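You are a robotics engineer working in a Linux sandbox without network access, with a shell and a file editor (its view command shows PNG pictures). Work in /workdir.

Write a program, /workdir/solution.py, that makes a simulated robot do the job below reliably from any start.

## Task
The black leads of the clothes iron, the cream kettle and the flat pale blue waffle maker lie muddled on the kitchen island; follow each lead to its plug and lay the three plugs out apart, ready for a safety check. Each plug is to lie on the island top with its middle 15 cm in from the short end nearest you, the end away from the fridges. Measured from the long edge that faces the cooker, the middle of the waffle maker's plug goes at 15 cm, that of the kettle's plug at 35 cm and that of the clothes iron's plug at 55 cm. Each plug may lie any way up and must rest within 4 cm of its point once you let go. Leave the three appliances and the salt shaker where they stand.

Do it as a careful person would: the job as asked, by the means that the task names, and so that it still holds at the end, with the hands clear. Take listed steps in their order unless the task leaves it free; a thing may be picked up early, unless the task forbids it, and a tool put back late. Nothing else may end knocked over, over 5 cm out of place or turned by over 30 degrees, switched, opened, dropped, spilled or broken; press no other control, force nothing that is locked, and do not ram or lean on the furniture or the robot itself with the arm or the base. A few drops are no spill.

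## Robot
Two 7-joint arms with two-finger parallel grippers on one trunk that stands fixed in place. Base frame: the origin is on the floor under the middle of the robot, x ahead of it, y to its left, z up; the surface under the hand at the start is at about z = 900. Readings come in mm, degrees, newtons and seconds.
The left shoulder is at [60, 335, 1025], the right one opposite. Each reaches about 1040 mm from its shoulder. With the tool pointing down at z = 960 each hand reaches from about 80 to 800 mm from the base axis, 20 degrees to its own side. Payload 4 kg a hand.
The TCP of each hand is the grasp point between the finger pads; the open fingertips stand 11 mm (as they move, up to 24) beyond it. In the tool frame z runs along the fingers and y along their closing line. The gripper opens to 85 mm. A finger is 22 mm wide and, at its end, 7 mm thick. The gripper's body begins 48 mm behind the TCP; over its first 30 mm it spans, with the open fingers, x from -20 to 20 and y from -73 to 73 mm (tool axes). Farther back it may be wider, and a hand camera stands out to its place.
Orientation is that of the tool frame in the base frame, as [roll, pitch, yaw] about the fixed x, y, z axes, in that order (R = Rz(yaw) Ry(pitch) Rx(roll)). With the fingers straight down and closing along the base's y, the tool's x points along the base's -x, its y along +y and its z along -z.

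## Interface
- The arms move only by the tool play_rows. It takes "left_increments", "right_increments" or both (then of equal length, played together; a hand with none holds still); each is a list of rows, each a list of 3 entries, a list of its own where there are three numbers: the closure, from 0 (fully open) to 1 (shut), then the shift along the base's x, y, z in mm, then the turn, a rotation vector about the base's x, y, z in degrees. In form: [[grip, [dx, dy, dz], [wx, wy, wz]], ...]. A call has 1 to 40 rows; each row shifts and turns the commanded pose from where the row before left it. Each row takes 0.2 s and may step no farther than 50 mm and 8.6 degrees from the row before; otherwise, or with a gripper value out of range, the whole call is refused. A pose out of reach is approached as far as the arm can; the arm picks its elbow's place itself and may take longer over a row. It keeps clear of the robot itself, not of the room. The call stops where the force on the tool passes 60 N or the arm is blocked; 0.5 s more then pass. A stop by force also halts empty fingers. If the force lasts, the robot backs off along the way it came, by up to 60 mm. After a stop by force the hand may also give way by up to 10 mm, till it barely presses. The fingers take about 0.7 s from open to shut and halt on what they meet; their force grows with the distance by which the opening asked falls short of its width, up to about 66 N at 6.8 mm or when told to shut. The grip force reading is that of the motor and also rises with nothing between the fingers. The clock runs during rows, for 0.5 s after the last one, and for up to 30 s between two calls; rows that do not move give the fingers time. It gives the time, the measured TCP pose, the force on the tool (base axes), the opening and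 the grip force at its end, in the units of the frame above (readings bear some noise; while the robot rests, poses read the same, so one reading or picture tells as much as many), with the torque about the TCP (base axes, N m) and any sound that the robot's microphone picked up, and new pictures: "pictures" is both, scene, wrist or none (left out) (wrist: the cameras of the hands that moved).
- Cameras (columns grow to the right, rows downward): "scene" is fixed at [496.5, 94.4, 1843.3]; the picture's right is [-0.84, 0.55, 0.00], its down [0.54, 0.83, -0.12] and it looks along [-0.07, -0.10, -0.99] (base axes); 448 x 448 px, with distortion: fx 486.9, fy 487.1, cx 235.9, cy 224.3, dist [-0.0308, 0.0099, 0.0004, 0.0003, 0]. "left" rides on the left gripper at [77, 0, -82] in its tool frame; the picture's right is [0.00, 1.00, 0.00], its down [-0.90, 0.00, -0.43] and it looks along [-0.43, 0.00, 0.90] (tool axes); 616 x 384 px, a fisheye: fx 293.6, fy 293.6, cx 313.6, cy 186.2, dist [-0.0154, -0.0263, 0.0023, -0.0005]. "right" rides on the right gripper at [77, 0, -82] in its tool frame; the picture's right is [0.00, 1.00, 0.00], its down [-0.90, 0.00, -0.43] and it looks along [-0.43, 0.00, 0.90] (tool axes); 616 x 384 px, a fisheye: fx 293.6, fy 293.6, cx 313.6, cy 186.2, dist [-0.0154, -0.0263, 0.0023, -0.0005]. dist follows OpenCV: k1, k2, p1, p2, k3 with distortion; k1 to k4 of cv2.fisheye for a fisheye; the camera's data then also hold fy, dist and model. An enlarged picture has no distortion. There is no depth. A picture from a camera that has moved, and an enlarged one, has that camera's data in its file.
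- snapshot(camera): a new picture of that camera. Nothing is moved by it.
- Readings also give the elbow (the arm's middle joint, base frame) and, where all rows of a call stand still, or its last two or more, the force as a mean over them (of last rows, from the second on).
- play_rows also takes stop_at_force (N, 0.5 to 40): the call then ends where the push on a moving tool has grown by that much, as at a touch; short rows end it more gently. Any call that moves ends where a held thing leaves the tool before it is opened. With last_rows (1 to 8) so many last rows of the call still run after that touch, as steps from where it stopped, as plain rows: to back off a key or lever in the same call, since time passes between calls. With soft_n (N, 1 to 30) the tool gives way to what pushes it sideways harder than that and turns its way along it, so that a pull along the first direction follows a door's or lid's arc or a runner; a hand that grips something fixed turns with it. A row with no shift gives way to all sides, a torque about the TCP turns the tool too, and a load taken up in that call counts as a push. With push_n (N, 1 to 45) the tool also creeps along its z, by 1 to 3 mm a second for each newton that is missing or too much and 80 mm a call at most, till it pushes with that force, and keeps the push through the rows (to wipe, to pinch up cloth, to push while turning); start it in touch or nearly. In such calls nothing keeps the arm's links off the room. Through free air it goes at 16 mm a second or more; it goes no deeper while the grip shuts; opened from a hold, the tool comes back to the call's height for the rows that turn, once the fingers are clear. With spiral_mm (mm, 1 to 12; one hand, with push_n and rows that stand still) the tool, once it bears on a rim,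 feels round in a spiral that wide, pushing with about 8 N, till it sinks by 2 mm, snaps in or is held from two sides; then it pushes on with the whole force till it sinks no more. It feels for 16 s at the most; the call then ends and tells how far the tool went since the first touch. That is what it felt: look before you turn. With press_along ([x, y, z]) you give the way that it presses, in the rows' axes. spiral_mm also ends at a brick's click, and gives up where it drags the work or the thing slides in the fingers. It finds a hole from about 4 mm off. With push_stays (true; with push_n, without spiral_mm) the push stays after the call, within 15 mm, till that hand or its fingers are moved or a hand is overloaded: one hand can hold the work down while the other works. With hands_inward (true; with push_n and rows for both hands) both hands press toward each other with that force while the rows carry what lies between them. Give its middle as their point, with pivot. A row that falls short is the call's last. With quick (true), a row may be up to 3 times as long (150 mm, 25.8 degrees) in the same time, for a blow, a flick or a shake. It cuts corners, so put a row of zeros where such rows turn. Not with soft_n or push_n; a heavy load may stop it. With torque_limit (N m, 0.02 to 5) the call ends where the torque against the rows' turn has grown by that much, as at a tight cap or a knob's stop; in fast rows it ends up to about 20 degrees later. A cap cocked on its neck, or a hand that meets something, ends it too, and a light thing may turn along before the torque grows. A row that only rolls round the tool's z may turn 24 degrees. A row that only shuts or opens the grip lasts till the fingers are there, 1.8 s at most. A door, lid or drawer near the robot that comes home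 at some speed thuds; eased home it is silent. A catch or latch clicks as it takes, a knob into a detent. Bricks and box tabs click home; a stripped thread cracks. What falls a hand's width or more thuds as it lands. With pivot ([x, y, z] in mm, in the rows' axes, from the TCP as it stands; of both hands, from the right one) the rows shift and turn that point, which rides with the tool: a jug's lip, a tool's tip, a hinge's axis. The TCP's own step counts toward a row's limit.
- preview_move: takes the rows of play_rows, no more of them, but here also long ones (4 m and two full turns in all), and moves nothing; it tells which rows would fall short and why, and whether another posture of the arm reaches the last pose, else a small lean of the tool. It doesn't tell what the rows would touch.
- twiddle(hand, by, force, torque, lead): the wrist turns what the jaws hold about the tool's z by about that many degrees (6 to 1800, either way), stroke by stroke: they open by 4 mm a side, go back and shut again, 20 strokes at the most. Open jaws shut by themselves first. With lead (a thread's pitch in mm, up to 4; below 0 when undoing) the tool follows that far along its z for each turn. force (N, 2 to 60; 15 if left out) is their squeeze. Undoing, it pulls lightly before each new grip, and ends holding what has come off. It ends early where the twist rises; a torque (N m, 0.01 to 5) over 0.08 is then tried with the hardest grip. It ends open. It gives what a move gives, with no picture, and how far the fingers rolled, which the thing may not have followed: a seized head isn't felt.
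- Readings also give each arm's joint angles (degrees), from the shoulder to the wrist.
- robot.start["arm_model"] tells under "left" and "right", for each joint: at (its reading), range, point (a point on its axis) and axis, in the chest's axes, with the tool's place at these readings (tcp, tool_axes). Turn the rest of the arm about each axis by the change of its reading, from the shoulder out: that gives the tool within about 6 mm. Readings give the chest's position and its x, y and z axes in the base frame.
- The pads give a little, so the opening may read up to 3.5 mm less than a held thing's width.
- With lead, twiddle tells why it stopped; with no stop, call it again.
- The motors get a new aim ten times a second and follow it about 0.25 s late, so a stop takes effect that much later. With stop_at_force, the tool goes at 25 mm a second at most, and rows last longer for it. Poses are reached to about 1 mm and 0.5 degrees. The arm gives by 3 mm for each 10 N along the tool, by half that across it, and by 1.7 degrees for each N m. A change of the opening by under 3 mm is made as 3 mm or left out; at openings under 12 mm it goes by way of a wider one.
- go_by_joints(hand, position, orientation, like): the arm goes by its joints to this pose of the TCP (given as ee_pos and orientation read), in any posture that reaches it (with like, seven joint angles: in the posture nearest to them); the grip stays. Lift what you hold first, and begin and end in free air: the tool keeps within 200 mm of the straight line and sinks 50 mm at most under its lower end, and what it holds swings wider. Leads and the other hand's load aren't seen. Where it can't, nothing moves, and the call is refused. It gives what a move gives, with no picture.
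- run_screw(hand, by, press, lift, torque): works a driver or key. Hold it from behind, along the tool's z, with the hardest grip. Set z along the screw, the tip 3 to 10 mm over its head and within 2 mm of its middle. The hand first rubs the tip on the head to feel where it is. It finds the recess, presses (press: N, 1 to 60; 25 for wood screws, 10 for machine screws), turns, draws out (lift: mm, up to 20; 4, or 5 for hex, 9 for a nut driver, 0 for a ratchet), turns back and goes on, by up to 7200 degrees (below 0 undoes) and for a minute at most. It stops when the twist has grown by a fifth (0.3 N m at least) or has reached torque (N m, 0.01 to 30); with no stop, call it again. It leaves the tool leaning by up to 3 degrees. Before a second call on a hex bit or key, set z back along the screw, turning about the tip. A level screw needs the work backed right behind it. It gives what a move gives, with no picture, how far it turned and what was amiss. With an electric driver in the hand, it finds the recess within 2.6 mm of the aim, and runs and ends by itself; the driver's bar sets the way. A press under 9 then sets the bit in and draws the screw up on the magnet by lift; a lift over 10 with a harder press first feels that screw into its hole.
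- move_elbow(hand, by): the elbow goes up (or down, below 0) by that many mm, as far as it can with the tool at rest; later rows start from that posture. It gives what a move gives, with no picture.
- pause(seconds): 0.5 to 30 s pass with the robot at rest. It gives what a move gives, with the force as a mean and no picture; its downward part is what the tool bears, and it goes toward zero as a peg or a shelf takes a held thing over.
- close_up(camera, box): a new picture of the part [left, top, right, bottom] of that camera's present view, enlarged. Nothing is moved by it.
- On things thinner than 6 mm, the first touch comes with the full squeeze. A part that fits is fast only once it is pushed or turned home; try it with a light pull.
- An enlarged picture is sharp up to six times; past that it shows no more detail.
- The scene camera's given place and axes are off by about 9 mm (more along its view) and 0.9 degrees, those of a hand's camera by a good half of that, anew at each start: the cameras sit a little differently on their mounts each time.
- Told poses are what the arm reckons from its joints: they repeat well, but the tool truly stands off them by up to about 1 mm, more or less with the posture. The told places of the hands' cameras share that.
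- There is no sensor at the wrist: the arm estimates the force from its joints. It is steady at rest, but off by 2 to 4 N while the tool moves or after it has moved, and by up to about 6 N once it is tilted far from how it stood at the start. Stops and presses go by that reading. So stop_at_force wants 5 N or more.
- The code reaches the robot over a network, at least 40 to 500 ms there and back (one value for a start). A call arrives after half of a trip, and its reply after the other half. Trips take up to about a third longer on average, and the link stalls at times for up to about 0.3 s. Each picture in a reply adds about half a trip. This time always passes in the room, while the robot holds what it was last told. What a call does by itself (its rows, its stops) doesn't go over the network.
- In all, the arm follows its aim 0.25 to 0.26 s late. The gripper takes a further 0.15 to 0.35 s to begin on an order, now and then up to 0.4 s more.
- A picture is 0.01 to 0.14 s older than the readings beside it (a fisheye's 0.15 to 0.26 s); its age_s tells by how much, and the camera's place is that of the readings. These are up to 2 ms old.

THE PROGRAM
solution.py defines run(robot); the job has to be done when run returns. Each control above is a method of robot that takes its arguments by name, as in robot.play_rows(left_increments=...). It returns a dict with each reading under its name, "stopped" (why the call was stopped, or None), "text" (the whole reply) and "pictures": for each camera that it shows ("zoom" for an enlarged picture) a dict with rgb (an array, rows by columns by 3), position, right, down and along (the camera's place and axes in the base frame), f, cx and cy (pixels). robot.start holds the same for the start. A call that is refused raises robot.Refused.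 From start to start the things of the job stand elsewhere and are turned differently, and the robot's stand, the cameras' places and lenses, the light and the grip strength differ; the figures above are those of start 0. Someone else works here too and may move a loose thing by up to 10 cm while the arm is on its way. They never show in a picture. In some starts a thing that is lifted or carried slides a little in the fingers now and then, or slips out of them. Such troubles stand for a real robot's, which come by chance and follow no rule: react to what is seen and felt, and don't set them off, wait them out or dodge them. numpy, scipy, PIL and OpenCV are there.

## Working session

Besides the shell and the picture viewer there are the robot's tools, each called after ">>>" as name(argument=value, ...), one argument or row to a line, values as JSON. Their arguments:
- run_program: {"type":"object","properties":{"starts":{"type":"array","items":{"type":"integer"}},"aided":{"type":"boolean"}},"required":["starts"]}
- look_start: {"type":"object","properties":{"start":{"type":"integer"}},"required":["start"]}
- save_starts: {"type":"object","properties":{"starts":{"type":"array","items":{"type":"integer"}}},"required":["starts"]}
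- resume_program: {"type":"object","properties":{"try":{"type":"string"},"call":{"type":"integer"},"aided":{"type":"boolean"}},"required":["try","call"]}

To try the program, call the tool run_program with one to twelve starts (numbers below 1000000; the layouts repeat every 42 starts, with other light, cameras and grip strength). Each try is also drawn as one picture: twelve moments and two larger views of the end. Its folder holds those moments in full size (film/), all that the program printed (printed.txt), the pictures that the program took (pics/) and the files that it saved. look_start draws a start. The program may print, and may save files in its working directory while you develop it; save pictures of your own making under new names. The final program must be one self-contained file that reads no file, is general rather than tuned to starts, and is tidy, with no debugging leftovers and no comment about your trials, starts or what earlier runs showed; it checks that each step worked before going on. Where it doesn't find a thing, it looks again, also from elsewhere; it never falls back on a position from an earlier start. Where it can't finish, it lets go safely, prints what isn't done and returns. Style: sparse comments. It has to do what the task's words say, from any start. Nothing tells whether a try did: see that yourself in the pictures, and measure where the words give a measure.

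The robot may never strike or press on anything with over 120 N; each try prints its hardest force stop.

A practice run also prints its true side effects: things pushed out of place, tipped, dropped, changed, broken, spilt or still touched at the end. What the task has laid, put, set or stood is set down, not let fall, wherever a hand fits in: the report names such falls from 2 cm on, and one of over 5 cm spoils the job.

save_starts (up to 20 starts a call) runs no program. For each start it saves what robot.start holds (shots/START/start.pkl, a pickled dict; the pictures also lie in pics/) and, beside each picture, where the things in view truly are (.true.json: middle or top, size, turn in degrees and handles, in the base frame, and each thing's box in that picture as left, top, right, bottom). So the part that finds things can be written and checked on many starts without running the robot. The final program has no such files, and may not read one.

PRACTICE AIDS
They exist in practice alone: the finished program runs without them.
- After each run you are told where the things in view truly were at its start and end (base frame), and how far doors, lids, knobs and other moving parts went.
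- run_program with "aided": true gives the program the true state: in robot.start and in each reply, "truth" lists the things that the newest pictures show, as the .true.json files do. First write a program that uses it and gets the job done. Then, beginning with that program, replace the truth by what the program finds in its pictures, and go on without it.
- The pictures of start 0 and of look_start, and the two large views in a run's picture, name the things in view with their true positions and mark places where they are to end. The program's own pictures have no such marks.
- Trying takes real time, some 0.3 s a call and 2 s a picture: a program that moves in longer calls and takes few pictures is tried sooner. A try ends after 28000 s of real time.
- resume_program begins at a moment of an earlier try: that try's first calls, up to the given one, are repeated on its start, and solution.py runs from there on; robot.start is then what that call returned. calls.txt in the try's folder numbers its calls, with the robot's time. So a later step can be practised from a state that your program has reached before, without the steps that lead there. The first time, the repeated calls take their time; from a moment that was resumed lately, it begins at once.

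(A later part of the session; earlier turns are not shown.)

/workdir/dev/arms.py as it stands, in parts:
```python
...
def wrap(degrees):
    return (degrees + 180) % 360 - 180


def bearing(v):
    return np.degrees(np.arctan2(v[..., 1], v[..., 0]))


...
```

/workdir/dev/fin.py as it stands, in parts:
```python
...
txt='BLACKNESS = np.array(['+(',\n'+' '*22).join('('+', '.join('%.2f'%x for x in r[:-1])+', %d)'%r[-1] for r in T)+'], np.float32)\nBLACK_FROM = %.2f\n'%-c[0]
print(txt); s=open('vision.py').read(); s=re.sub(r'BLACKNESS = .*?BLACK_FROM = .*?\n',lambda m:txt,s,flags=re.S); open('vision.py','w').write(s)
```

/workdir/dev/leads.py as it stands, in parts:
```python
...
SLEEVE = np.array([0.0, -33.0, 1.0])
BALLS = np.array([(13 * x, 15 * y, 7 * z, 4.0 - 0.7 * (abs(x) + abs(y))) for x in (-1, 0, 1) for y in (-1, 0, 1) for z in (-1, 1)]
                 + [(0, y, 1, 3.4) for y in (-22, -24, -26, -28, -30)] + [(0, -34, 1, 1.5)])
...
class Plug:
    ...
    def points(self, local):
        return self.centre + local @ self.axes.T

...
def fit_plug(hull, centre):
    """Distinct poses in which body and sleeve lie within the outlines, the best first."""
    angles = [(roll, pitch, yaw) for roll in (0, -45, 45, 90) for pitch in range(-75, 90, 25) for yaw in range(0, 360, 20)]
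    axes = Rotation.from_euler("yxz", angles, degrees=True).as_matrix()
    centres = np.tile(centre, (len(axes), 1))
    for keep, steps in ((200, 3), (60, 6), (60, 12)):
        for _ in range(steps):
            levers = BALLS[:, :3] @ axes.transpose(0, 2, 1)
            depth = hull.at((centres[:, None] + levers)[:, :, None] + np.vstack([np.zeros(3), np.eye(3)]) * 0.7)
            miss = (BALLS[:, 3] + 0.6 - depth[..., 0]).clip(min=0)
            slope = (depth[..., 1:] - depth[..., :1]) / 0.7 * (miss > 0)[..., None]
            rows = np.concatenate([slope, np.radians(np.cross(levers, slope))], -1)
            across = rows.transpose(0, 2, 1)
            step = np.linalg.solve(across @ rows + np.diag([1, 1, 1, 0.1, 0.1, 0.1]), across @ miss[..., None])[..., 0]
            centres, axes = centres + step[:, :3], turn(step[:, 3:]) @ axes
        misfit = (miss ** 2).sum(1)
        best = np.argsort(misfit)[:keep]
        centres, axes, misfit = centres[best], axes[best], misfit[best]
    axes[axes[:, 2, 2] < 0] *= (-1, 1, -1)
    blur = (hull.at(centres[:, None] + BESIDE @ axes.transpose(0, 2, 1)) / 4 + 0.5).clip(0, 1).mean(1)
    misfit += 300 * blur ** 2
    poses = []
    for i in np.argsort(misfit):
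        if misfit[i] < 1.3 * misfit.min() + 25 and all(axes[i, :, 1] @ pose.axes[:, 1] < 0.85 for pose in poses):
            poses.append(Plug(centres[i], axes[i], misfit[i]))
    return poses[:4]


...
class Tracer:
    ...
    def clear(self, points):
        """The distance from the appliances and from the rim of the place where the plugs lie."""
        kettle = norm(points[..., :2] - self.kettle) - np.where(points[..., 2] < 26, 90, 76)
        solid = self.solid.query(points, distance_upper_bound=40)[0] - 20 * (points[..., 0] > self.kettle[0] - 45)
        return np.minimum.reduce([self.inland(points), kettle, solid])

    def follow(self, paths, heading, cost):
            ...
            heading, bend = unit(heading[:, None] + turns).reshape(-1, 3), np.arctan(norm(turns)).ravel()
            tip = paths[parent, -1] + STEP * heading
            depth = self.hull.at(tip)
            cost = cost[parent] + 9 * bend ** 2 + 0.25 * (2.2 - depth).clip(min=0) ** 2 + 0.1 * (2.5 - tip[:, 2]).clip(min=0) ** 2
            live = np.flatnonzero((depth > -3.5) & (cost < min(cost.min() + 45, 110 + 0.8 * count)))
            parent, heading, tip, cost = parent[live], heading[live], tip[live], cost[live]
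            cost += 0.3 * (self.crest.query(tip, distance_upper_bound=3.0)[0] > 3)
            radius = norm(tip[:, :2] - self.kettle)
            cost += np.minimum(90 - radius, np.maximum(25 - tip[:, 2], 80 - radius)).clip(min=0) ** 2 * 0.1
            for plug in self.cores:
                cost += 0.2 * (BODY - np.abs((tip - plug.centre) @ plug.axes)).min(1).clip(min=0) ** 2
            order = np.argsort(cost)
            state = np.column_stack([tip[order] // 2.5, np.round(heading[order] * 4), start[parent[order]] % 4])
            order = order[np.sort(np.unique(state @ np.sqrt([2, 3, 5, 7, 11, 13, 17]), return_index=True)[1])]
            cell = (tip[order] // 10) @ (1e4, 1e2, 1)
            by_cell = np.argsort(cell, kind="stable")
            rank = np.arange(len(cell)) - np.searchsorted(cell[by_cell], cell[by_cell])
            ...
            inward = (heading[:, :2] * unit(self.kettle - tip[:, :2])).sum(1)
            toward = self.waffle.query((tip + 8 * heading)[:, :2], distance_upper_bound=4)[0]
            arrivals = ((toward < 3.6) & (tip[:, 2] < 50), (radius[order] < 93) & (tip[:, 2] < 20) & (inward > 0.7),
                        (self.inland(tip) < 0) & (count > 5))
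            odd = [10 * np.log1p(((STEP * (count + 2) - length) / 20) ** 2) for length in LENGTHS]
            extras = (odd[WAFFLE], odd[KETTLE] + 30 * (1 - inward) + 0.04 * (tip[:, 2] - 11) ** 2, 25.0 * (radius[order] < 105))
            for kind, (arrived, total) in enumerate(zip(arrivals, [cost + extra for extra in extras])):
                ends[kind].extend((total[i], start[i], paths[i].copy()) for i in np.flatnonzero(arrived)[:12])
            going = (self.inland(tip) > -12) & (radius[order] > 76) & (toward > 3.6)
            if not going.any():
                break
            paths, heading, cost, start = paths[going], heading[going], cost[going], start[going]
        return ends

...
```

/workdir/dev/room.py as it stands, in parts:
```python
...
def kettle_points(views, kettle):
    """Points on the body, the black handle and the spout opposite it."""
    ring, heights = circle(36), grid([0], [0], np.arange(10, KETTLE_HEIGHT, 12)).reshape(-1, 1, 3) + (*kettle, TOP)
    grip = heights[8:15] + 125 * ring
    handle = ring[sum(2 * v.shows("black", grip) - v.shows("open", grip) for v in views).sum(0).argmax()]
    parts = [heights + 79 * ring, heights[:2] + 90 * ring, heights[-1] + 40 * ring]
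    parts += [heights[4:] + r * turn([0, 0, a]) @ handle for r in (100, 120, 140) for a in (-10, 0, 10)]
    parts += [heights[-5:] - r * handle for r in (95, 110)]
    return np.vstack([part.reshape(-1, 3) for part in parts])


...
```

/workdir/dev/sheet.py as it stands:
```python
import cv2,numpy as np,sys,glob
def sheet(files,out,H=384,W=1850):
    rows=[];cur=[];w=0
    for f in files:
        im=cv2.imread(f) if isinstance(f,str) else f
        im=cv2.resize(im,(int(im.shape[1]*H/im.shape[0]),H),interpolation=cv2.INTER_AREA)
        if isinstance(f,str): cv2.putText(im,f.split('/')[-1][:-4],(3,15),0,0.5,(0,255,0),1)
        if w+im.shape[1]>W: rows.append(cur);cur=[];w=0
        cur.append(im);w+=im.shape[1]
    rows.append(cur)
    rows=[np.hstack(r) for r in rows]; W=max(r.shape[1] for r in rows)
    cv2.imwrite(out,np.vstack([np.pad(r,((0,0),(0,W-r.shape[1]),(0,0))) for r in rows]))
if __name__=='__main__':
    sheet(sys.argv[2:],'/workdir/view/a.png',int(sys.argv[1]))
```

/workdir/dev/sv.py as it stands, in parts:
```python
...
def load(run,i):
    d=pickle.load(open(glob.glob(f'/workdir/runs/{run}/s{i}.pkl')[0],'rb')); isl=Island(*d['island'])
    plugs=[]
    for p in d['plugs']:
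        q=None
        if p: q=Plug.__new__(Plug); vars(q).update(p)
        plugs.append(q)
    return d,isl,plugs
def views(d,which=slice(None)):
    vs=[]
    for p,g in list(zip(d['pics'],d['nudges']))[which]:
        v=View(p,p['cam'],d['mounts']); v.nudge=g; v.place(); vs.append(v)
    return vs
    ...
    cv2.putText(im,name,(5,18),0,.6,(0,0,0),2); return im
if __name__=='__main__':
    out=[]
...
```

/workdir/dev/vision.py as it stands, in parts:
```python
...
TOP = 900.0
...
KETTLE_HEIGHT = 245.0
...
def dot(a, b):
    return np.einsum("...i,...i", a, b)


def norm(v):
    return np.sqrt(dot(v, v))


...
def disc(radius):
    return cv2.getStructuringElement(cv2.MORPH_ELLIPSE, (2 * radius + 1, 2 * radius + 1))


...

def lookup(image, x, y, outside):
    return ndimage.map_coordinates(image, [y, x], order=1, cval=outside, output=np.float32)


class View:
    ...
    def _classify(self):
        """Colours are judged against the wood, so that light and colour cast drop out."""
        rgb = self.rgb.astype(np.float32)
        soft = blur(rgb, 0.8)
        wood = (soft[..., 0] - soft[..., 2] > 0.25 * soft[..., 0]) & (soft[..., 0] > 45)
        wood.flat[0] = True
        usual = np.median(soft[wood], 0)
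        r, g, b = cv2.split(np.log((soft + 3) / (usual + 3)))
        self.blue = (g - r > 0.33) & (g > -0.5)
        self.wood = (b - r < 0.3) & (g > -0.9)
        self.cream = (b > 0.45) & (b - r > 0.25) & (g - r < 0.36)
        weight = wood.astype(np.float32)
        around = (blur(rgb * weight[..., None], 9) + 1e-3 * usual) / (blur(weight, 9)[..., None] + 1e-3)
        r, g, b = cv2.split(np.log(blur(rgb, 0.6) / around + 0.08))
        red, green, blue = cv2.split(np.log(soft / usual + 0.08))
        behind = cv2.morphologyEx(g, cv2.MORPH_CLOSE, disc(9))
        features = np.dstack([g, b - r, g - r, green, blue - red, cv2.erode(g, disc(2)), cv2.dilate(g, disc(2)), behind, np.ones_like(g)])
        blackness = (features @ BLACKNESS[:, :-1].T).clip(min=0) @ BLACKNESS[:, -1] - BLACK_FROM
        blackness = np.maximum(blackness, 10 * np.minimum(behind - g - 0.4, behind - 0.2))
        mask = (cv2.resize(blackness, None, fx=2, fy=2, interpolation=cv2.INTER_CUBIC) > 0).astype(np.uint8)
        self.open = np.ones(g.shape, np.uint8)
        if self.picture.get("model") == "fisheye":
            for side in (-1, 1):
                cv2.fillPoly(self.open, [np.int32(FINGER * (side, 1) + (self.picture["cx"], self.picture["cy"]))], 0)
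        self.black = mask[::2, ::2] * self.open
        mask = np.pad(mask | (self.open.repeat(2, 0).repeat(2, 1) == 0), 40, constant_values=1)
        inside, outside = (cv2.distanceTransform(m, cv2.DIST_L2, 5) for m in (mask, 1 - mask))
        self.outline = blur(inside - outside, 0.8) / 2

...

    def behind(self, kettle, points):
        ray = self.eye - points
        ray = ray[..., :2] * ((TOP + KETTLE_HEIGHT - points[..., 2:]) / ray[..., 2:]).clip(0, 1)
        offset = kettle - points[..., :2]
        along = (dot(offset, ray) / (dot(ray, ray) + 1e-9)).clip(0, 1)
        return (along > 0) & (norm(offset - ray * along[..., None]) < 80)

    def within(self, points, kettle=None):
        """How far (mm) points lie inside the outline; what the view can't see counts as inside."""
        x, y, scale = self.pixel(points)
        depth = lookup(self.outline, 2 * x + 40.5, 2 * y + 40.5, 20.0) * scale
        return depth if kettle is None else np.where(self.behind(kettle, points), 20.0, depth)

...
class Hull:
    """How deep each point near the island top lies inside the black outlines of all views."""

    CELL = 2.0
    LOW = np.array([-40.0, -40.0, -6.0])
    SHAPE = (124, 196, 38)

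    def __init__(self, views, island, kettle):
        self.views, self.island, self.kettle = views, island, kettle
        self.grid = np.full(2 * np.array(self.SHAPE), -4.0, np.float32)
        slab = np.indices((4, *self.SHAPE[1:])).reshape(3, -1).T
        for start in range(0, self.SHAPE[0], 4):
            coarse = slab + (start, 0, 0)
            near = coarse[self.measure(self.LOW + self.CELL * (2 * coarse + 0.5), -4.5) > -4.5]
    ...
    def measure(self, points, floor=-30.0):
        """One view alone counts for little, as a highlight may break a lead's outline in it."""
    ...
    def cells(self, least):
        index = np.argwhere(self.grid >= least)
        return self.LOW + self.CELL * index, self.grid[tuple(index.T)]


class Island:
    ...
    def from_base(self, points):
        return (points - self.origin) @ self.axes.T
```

View /workdir/view/a.png

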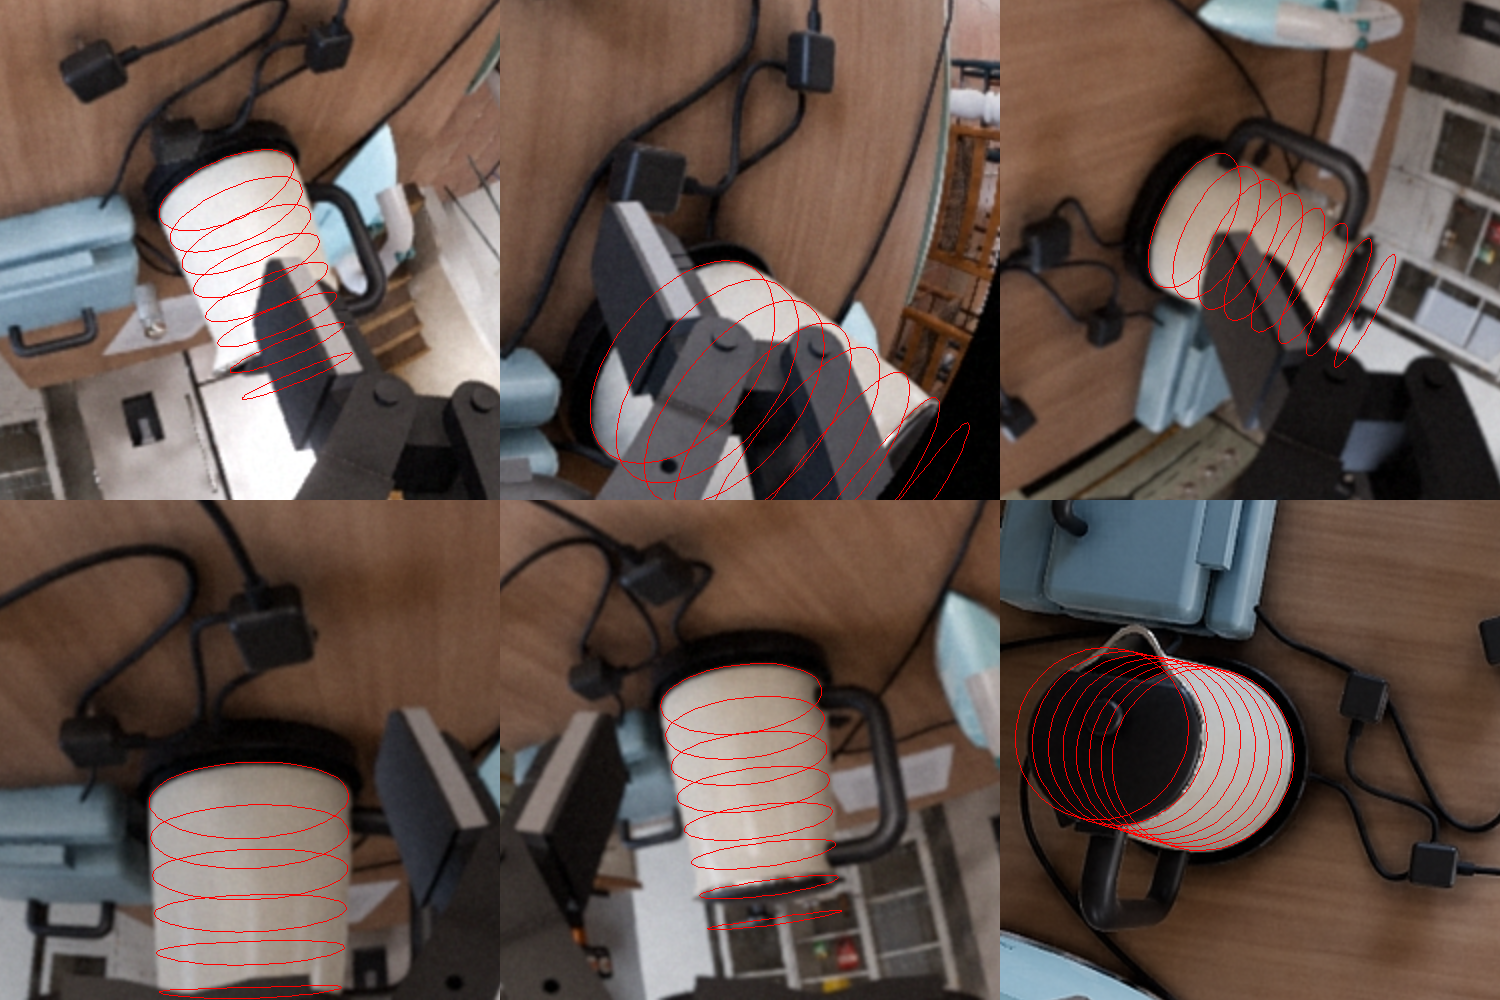

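```bash
cd /workdir/dev; export OMP_NUM_THREADS=1 OPENBLAS_NUM_THREADS=1; python - <<'E'
s=open('vision.py').read()
old=s[s.index("    def behind(self"):s.index("    def within(")]
new='''    def behind(self, kettle, points):
        ray = self.eye - points
        ray = ray * ((TOP + KETTLE_HEIGHT - points[..., 2:]) / ray[..., 2:]).clip(0, 1)
        along = (dot(kettle - points[..., :2], ray[..., :2]) / (dot(ray[..., :2], ray[..., :2]) + 1e-9)).clip(0, 1)
        nearest = points + ray * along[..., None]
        return (along > 0) & (norm(nearest[..., :2] - kettle) < kettle_radius(nearest[..., 2] - TOP) + 3)

'''
s=s.replace(old,new).replace('''def lookup(''','''def kettle_radius(height):
    return 81 - 0.09 * height


def lookup(''')
s=s.replace("        behind = cv2.morph","        ground = cv2.morph").replace("disc(2)), behind, np","disc(2)), ground, np").replace("np.minimum(behind - g - 0.4, behind - 0.2)","np.minimum(ground - g - 0.4, ground - 0.2)")
s=s.replace("SHAPE = (124, 196, 38)","SHAPE = (124, 196, 44)")
open('vision.py','w').write(s)
s=open('leads.py').read()
s=s.replace("np.where(points[..., 2] < 26, 90, 76)","np.where(points[..., 2] < 26, 90, kettle_radius(points[..., 2]))")
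s=s.replace("np.maximum(25 - tip[:, 2], 80 - radius))","np.maximum(25 - tip[:, 2], kettle_radius(tip[:, 2]) + 2 - radius))")
s=s.replace("(radius[order] > 76)","(radius[order] > kettle_radius(tip[:, 2]) - 3)")
open('leads.py','w').write(s)
s=open('room.py').read()
s=s.replace("[heights + 79 * ring,","[heights + (kettle_radius(heights[..., 2:] - TOP) + 2) * ring,")
open('room.py','w').write(s)
E
(OUT=/workdir/view/a.png python re1.py 010_start2 0 1 010_start7 0 3 010_start10 0 010_start12 0 1 010_start4 0 010_start1 0 010_start3 0 > /tmp/r1.txt &  OUT=/workdir/view/b.png python re1.py 009_start0 0 14 009_start23 0 1 009_start22 0 009_start29 0 010_start8 0 010_start9 0 010_start11 0 1 > /tmp/r2.txt; wait); cat /tmp/r1.txt /tmp/r2.txt
```

```text
2/0 11s 304MB 2.75 margin 173 | m1 L430 e3 y1 t15/1 | m0 L320 e1 y0 t3/4 | m0 L195 e0 y0 t8/4 
2/1 15s 399MB 2.7 margin 164 | m0 L430 e0 y0 t8/1 | m0 L320 e1 y0 t4/4 | m0 L195 e1 y-1 t8/4 
7/0 14s 410MB 3.0 margin 91 | m0 L425 e0 y1 t3/0 | m0 L320 e1 y1 t14/12 | m0 L680 e1 y1 t15/3 
7/3 17s 418MB 3.0 margin 49 | m0 L425 e1 y-1 t9/1 | m0 L315 e1 y-2 t4/10 | m0 L680 e1 y3 t48/49 
10/0 13s 422MB 2.86 margin 176 | m0 L425 e0 y3 t10/3 | m0 L320 e1 y5 t11/4 | m0 L240 e1 y0 t11/10 
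12/0 18s 422MB 2.87 margin 45 | m1 L430 e1 y-1 t16/6 | m0 L325 e1 y2 t3/2 | m0 L225 e1 y0 t14/4 
12/1 19s 422MB 2.85 margin 38 | m1 L435 e1 y2 t12/6 | m1 L325 e1 y1 t2/2 | m0 L225 e1 y-3 t15/4 
4/0 21s 422MB 2.97 margin 36 | m0 L430 e0 y-4 t5/2 | m0 L320 e0 y-1 t13/1 | m1 L1135 e2 y6 t10/4 
1/0 19s 427MB 3.01 margin 47 | m0 L425 e1 y3 t24/19 | m0 L325 e2 y2 t2/2 | m0 L470 e2 y3 t1/6 
3/0 12s 435MB 2.81 margin 179 | m8 L430 e5 y-1 t34/9 BAD | m0 L320 e1 y-1 t9/3 | m0 L295 e1 y-2 t7/13 
0/0 16s 305MB 2.88 margin 31 | m0 L430 e2 y3 t2/1 | m0 L320 e7 y6 t32/7 BAD | m0 L440 e3 y-4 t23/1 BAD 
0/14 21s 403MB 2.99 margin 10 | m4 L430 e1 y0 t47/44 | m7 L320 e1 y1 t30/29 | m0 L340 e1 y5 t15/5 
23/0 22s 416MB 2.92 margin 116 | m0 L425 e2 y-2 t12/8 | m0 L320 e2 y-3 t1/6 | m0 L745 e2 y3 t0/1 
23/1 23s 430MB 2.93 margin 126 | m0 L425 e3 y0 t13/8 | m1 L325 e2 y-1 t44/46 | m0 L750 e2 y3 t0/1 
22/0 19s 430MB 3.02 margin 10 | m0 L430 e1 y1 t28/21 | m1 L335 e1 y3 t11/1 | m0 L330 e0 y1 t21/25 
29/0 21s 430MB 3.0 margin 31 | m0 L430 e2 y0 t9/5 | m0 L320 e2 y4 t23/9 | m0 L390 e4 y-1 t20/3 BAD 
8/0 17s 430MB 2.79 margin 21 | m0 L425 e1 y3 t0/3 | m3 L325 e2 y0 t2/0 | m0 L210 e3 y0 t6/3 
9/0 16s 430MB 3.02 margin 51 | m0 L420 e0 y0 t8/1 | m0 L320 e0 y4 t0/2 | m0 L195 e0 y4 t1/1 
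11/0 11s 430MB 3.01 margin 119 | m0 L430 e5 y0 t29/0 BAD | m0 L320 e2 y-3 t0/1 | m0 L630 e2 y4 t12/6 
11/1 12s 432MB 2.99 margin 72 | m0 L425 e7 y-8 t46/2 BAD | m0 L325 e2 y1 t33/24 | m0 L630 e3 y1 t10/6 
```

```bash
cd /workdir/dev; export OMP_NUM_THREADS=1 OPENBLAS_NUM_THREADS=1; cat > cache.py <<'E'
"""cache small hulls round the true plugs"""
from sv import *
import os
N=['waffle iron plug','kettle base plug','iron plug']
os.makedirs('/tmp/hull',exist_ok=True); seen=[]
for run in sorted(glob.glob('/workdir/runs/'+sys.argv[1])):
    run=run.split('/')[-1]; n=len(glob.glob(f'/workdir/runs/{run}/s*.pkl'))
    for i in range(n):
        d,isl,pl=load(run,i); h=None
        for k,nm in enumerate(N):
            T=d['T'][nm]; key=np.r_[T['centre'],T['yaw'],T['tilt']]
            if any(abs(key-s).max()<6 for s in seen) or os.path.exists(f'/tmp/hull/{run}_{i}_{k}.pkl'): continue
            seen.append(key)
            if h is None: h=Hull.__new__(Hull); h.views,h.island,h.kettle=views(d),isl,d['K']
            c=isl.from_base(np.array(T['centre'])); low=np.r_[c[:2].round()-60,-6]
            g=h.measure(low+2*np.moveaxis(np.indices((61,61,45)),0,-1),-4).clip(min=-4).astype('f2')
            pickle.dump((low,g,c,T['yaw']-isl.heading,T['tilt'],T['foot_top_z']),open(f'/tmp/hull/{run}_{i}_{k}.pkl','wb'))
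E
time (python cache.py '009*' & python cache.py '010*'; wait); ls /tmp/hull | wc -l
cat > t27.py <<'E'
import leads,glob,pickle,sys
from plan import *
B0=leads.BALLS.copy()
def ev(name,show=False):
    R=[]
    for f in sorted(glob.glob('/tmp/hull/*.pkl')):
        low,g,c,yaw,tilt,ft=pickle.load(open(f,'rb')); h=Hull.__new__(Hull); h.grid=g.astype('f4'); h.LOW=low
        if tilt>75: continue
        P,dep=h.cells(5.); m=norm(P-c-(0,0,8))<16
        if not m.any(): continue
        P,dep=P[m],dep[m]; ps=leads.fit_plug(h,P[dep>dep.max()-2.5].mean(0)); p=min(ps,key=lambda p:abs(wrap(bearing(p.axes[:,0])-yaw))//50)
        mid=p.points(np.array([0,0,-9.5*(p.axes[2,2]>.5 and p.centre[2]>22)]))
        R.append((norm(mid[:2]-c[:2]),abs(wrap(bearing(p.axes[:,0])-yaw)),abs(np.degrees(np.arccos(p.axes[2,2]))-tilt),p.misfit,ps.index(p)>0,len(ps)))
        if show and (R[-1][0]>5 or R[-1][1]>8 or R[-1][2]>12): print(f[10:-4],np.round(R[-1]),tilt,ft,p.centre[2].round())
    R=np.array(R); print(name,len(R),'med',np.median(R[:,:4],0).round(1),'p90',np.percentile(R[:,:4],90,axis=0).round(1),'max',R[:,:4].max(0).round(),'2nd',R[:,4].sum(),'n',R[:,5].mean().round(2),flush=True)
if __name__=='__main__':
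  for a,b in eval(sys.argv[1]):
    leads.BALLS=B0.copy(); leads.BALLS[:18,3]=4.0+a-b*(abs(B0[:18,0])/13+abs(B0[:18,1])/15); ev((a,b))
E
python t27.py "[(0,.7),(1,.7),(1,.3),(2,.7)]" & python t27.py "[(2,.3),(3,.7),(3,.3),(1,0)]"; wait
```

```text
120
(2, 0.3) 117 med [ 1.5  2.5  3.2 60.5] p90 [  7.1   6.9  10.8 137.4] max [ 28. 171.  79. 531.] 2nd 2.0 n 1.5
(0, 0.7) 117 med [1.8 2.3 4.4 0.2] p90 [ 6.5  7.7 21.2 16.3] max [ 15. 171.  61. 204.] 2nd 5.0 n 2.01
(1, 0.7) 117 med [1.5 1.  2.5 4.8] p90 [ 5.8  7.5  8.9 40.2] max [ 15. 170.  76. 291.] 2nd 3.0 n 1.53
(3, 0.7) 117 med [ 1.6  2.8  3.8 85.1] p90 [  7.    8.2  14.3 171.7] max [ 22. 172.  88. 626.] 2nd 5.0 n 1.68
(1, 0.3) 117 med [ 1.5  1.3  2.6 17.2] p90 [ 7.2  4.3  9.6 69.5] max [ 20. 171.  74. 337.] 2nd 4.0 n 1.37
(3, 0.3) 117 med [  1.5   3.6   4.2 136.4] p90 [  7.2  16.2  21.7 232. ] max [ 24.  97.  87. 786.] 2nd 11.0 n 1.83
(2, 0.7) 117 med [ 1.5  1.7  3.1 29.6] p90 [ 7.2  7.3 12.  87.7] max [ 18. 171.  76. 412.] 2nd 2.0 n 1.45
(1, 0) 117 med [ 1.5  2.1  2.7 35.3] p90 [ 7.   6.1 11.  97.7] max [ 18. 169.  73. 386.] 2nd 2.0 n 1.4
real	0m38.041s
user	0m57.513s
sys	0m1.470s
```

```bash
cd /workdir/dev; export OMP_NUM_THREADS=1 OPENBLAS_NUM_THREADS=1; python - <<'E'
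from t27 import *
leads.BALLS[:18,3]=5.0-.6*(abs(B0[:18,0])/13+abs(B0[:18,1])/15); ev('a',True)
E
```

```text
009_start0_12_1 [ 3. 38. 36. 48.  0.  2.] 28 [891.0, 948.0] 24.0
009_start0_6_0 [11.  7.  4. 41.  0.  1.] 63 [891.0, 948.0] 22.0
009_start0_9_1 [ 9.  4.  3. 16.  0.  1.] 70 [893.0, 946.0] 21.0
009_start23_4_0 [  4.  14.  12. 137.   0.   3.] 34 [890.0, 955.0] 18.0
009_start29_10_0 [ 10. 129.  46.  73.   0.   1.] 34 [888.0, 951.0] 24.0
009_start29_10_1 [8. 8. 8. 9. 1. 2.] 70 [894.0, 942.0] 19.0
009_start29_11_1 [9. 2. 4. 6. 0. 2.] 70 [894.0, 942.0] 18.0
009_start29_13_0 [ 18. 105.  54. 129.   1.   4.] 33 [889.0, 950.0] 17.0
009_start29_13_1 [ 8. 12.  6. 13.  0.  2.] 70 [894.0, 942.0] 18.0
009_start29_15_0 [ 12.   1.  39. 157.   1.   4.] 36 [888.0, 952.0] 26.0
009_start29_16_1 [11. 29. 16. 73.  0.  3.] 62 [891.0, 948.0] 19.0
009_start29_17_1 [ 1.  1. 16. 42.  0.  1.] 28 [893.0, 954.0] 30.0
009_start29_4_0 [ 8.  2. 41. 72.  0.  3.] 5 [898.0, 944.0] 25.0
009_start29_4_1 [ 8.  9.  5. 22.  0.  2.] 61 [891.0, 949.0] 22.0
009_start29_9_0 [ 14. 170.   8.  92.   0.   1.] 34 [889.0, 951.0] 25.0
010_start9_1_0 [ 3. 44. 75. 45.  0.  2.] 1 [899.0, 943.0] 25.0
a 117 med [1.4 1.1 2.2 6.4] p90 [ 5.5  5.8  9.  46. ] max [ 18. 170.  75. 301.] 2nd 4.0 n 1.5
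```

```bash
cd /workdir/dev; export OMP_NUM_THREADS=1 OPENBLAS_NUM_THREADS=1; sed -i 's/4.0 - 0.7 \* (abs(x) + abs(y))/5.0 - 0.6 * (abs(x) + abs(y))/; s/    misfit += 300 \* blur \*\* 2/    misfit += 300 * blur ** 2 + 30 * (1 - axes[:, 2, 2])/' leads.py; python - <<'E' &
from t27 import *
ev('a',True)
E
cat /workdir/runs/010_start4/log.txt | cut -c1-230; cat /workdir/runs/010_start11/log.txt | grep -n "OFF\|cost\|unwind" | cut -c1-230; wait; python - <<'E'
import pickle
s=pickle.load(open('/workdir/shots/4/start.pkl','rb')); print(s['arm_model']['left'])
E
```

```text
bearings 0.66 17 [[-8.0, 8.0], [-8.0, 8.0]] [ 761. -147.]
  fit 2.54
  island 0.55 [[-1.0, 1.0], [-1.0, 1.0]]
SURVEY 0 margin 44 | [282. 263.] m25 L430 e3 y23 t68/2 | [211. 393.] m16 L320 e1 y5 t5/1 | [272. 490.] m8 L1200 e1 y0 t4/4  strays 119
  truth        w( 283, 263, 21) y -30 t  2 k( 210, 392, 21) y-104 t  1 i( 272, 491, 21) y 116 t  4 [175.  74. 136.] t38 
MOVE I home score 232 effort [24. 20. 17.] way [273. 490. 150. 550.]
   cost 856 left [775.  83. 948. 254. -30.   5.] [730. 207. 954. 254. -15.   3.] width 36
   OFF left [ 781.  118. 1008.  254.  -30.    5.] [-84.  98.  57.  -1.   7.  -1.] [ -1.  61.  -9.   7. -17. 114. -83.]
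   free        w( 283, 263, 21) y -30 t  2 k( 210, 392, 21) y-104 t  1 i( 272, 491, 21) y 116 t  4 [175.  74. 136.] t42 
   FAILED take
  fit 2.55
SURVEY 1 margin 82 | [283. 263.] m24 L435 e2 y0 t5/2 | [211. 393.] m9 L330 e1 y1 t2/1 | [272. 490.] m7 L1185 e1 y0 t5/4  strays 181
  truth        w( 283, 263, 21) y -30 t  2 k( 210, 392, 21) y-104 t  1 i( 272, 491, 21) y 116 t  4 [175.  74. 136.] t105 
   wound 138
MOVE W home score 222 effort [ 5. 27. 24.] way [283. 263. 144. 160.]
   cost 16 left [ 616. -105.  938.  285.  -21.    1.] [447. -80. 938. 255. -18.  11.] width 36
   in place [2.4 2.4 3.5 3.8]
   down        w( 283, 263, 21) y -30 t  2 k( 210, 392, 21) y-104 t  1 i( 272, 491, 21) y 116 t  4 [175.  74. 136.] t147 
   grip 36.0   w( 282, 261, 22) y -31 t  6 k( 210, 392, 21) y-104 t  1 i( 272, 491, 21) y 116 t  4 [173.  74. 136.] t149 
   over        w( 143, 160, 57) y -60 t  6 k( 207, 392, 21) y-104 t  2 i( 272, 491, 21) y 116 t  5 [ 12.  72. 136.] t160 
   stopped stopped in row 9 (left hand): F [[0.5, -0.7, 2.1]]
   set  z939   w( 144, 160, 22) y -60 t  6 k( 207, 392, 21) y-104 t  2 i( 272, 491, 21) y 116 t  5 [ 11.  72. 136.] t162 
   free        w( 142, 166, 21) y -60 t 17 k( 207, 392, 21) y-104 t  2 i( 272, 491, 21) y 116 t  5 [ 18.  72. 136.] t169 
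   unwind right [ 15.  23.  71.  78. -22.  94. 158.] [-17.  14.  18.  77.  -4.  90. 140.]
  fit 2.55
SURVEY 2 margin 79 | [142. 167.] m10 L430 e2 y0 t13/17 | [208. 393.] m17 L325 e1 y0 t1/2 | [272. 489.] m5 L1255 e1 y0 t6/5  strays 85
  truth        w( 142, 166, 21) y -60 t 17 k( 207, 392, 21) y-104 t  2 i( 272, 491, 21) y 116 t  5 [ 18.  72. 136.] t206 
   wound 80
MOVE K home score 139 effort [ 1.  0. 22.] way [208. 393. 150. 350.]
   cost 2 left [653.  35. 939. 212.   7.  -8.] [582.  46. 939. 212.   7.  -8.] width 36
   in place [1.2 1.4 1.8 2.5]
   down        w( 142, 166, 21) y -60 t 17 k( 207, 392, 21) y-104 t  2 i( 272, 491, 21) y 116 t  5 [ 18.  72. 136.] t265 
   grip 36.0   w( 142, 166, 21) y -60 t 17 k( 207, 392, 22) y-103 t  2 i( 272, 491, 21) y 116 t  5 [ 18.  72. 136.] t267 
   over        w( 142, 166, 21) y -60 t 17 k( 149, 350, 57) y-103 t  2 i( 242, 483, 21) y 128 t  5 [ 18.   0. 114.] t272 
   stopped stopped in row 10 (left hand): F [[-1.6, 0.0, 0.2]]
   set  z939   w( 142, 166, 21) y -60 t 17 k( 149, 350, 22) y-103 t  2 i( 242, 483, 21) y 128 t  5 [ 18.   0. 114.] t276 
   free        w( 142, 166, 21) y -60 t 17 k( 158, 354, 21) y -97 t  3 i( 242, 483, 21) y 128 t  5 [ 18.  10. 114.] t282 
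  fit 2.58
SURVEY 3 margin 78 | [142. 167.] m8 L430 e2 y0 t16/17 | [158. 355.] m53 L325 e1 y-1 t11/3 | [242. 482.] m14 L1200 e2 y-2 t11/5  strays 67
  truth        w( 142, 166, 21) y -60 t 17 k( 158, 354, 21) y -97 t  3 i( 242, 483, 21) y 128 t  5 [ 18.  10. 114.] t314 
MOVE I home score 65 effort [ 1.  6. 16.] way [244. 483. 150. 550.]
   cost 544 left [747.  95. 938.  87. -39.   8.] [729. 205. 945.  87. -19.   4.] width 36
   OFF left [755. 139. 992.  87. -39.   8.] [-55.  65.  69.  27.   6.  -2.] [ -4.  67. -66.   3.  29. 115.  53.]
   free        w( 142, 166, 21) y -60 t 17 k( 158, 354, 21) y -97 t  3 i( 242, 483, 21) y 128 t  5 [ 18.  10. 114.] t335 
   FAILED take
   unwind right [101. -42.  81.  78.  43. 105.  96.] [-47.  16. -23.  76.   6.  90. 130.]
  fit 2.53
SURVEY 4 margin 90 | [142. 167.] m10 L430 e2 y-1 t14/17 | [159. 355.] m24 L325 e1 y-2 t3/3 | [243. 482.] m14 L1190 e1 y-1 t7/5  strays 95
  truth        w( 142, 166, 21) y -60 t 17 k( 158, 354, 21) y -97 t  3 i( 242, 483, 21) y 128 t  5 [ 18.  10. 114.] t378 
FINAL          w( 142, 166, 21) y -60 t 17 k( 158, 354, 21) y -97 t  3 i( 242, 483, 21) y 128 t  5 [ 18.  10. 114.] t378 
2:   unwind right [-73.  29. -74.  75.  28.  95. 109.] [-44.  15. -19.  76.   5.  90. 130.]
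9:   cost 4 left [719.  89. 939. 153.  -4.  -9.] [618.  81. 940. 213.   0.  -0.] width 36
21:   cost 945 left [813. 126. 937.  91. -39.   4.] [760. 225. 939.  91. -20.   2.] width 36
22:   OFF left [817. 171. 991.  91. -39.   4.] [-110.  100.   77.   44.   11.   -1.] [ -8.  63.   8.   3. -39. 117.  39.]
25:   unwind right [ 14.  22.  68.  78. -20.  94. 156.] [-18.  14.  16.  76.  -4.  90. 139.]
30:   cost 437 left [808.  95. 937.  86. -40.  -4.] [755. 196. 937.  86. -40.  -4.] width 11
31:   OFF left [804. 140. 991.  86. -40.  -4.] [-47.  45.  66.  19.   5.  -0.] [ -3.  67.  -6.   2. -31. 106.  66.]
38:   cost 1366 left [813. 122. 939. 269. -10.   3.] [761. 224. 939. 269. -10.   3.] width 36
39:   OFF left [ 817.  133. 1008.  269.  -10.    3.] [-126.  128.   64.   -6.    3.   -1.] [  4.  58.  12.   7. -18. 117. -88.]
42:   unwind right [100. -39.  85.  78.  40. 103.  98.] [-46.  16. -22.  76.   6.  90. 130.]
009_start0_6_0 [11.  7.  4. 59.  0.  1.] 63 [891.0, 948.0] 22.0
009_start0_9_1 [ 9.  4.  2. 35.  0.  1.] 70 [893.0, 946.0] 22.0
009_start23_4_0 [  4.  14.  12. 146.   0.   3.] 34 [890.0, 955.0] 18.0
009_start29_10_0 [  9. 126.  45.  97.   0.   2.] 34 [888.0, 951.0] 24.0
009_start29_10_1 [ 8.  8.  8. 32.  0.  2.] 70 [894.0, 942.0] 19.0
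009_start29_11_1 [ 9.  2.  4. 28.  0.  2.] 70 [894.0, 942.0] 18.0
009_start29_13_0 [ 18. 105.  54. 157.   1.   4.] 33 [889.0, 950.0] 17.0
009_start29_13_1 [ 8. 12.  6. 36.  0.  2.] 70 [894.0, 942.0] 18.0
009_start29_16_1 [11. 29. 16. 97.  0.  3.] 62 [891.0, 948.0] 19.0
009_start29_17_1 [ 1.  1. 16. 51.  0.  1.] 28 [893.0, 954.0] 30.0
009_start29_4_0 [ 8.  2. 41. 81.  0.  3.] 5 [898.0, 944.0] 25.0
009_start29_4_1 [ 8.  9.  5. 40.  0.  2.] 61 [891.0, 949.0] 22.0
009_start29_9_0 [ 14. 170.   8.  99.   0.   1.] 34 [889.0, 951.0] 25.0
a 117 med [ 1.4  0.9  2.  10.3] p90 [ 3.9  4.3  8.1 55.9] max [ 18. 170.  54. 305.] 2nd 2.0 n 1.22
{'at': [-30.14, 11.07, -57.44, 81.48, 9.18, 92.46, 153.52], 'range': [[-175.0, 175.0], [-126.0, 126.0], [-175.0, 175.0], [2.0, 145.0], [-175.0, 175.0], [-117.0, 117.0], [-175.0, 175.0]], 'point': [[60.0, 330.0, -128.4], [57.3, 334.6, 0.0], [89.0, 360.5, 206.5], [121.2, 375.1, 414.0], [304.8, 276.9, 424.0], [399.6, 229.7, 428.5], [399.3, 229.2, 261.1]], 'axis': [[0.0, 0.0, -1.0], [-0.5021, 0.8648, 0.0], [0.1661, 0.0964, 0.9814], [0.445, 0.8808, -0.1619], [0.8949, -0.4442, 0.0431], [0.4447, 0.8957, -0.0026], [-0.001, -0.0024, -1.0]], 'slides': [False, False, False, False, False, False, False], 'tcp': [399.2, 228.8, 119.0], 'tool_axes': [[-1.0, -0.0012, 0.001], [-0.0012, 1.0, -0.0024], [-0.001, -0.0024, -1.0]]}
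```

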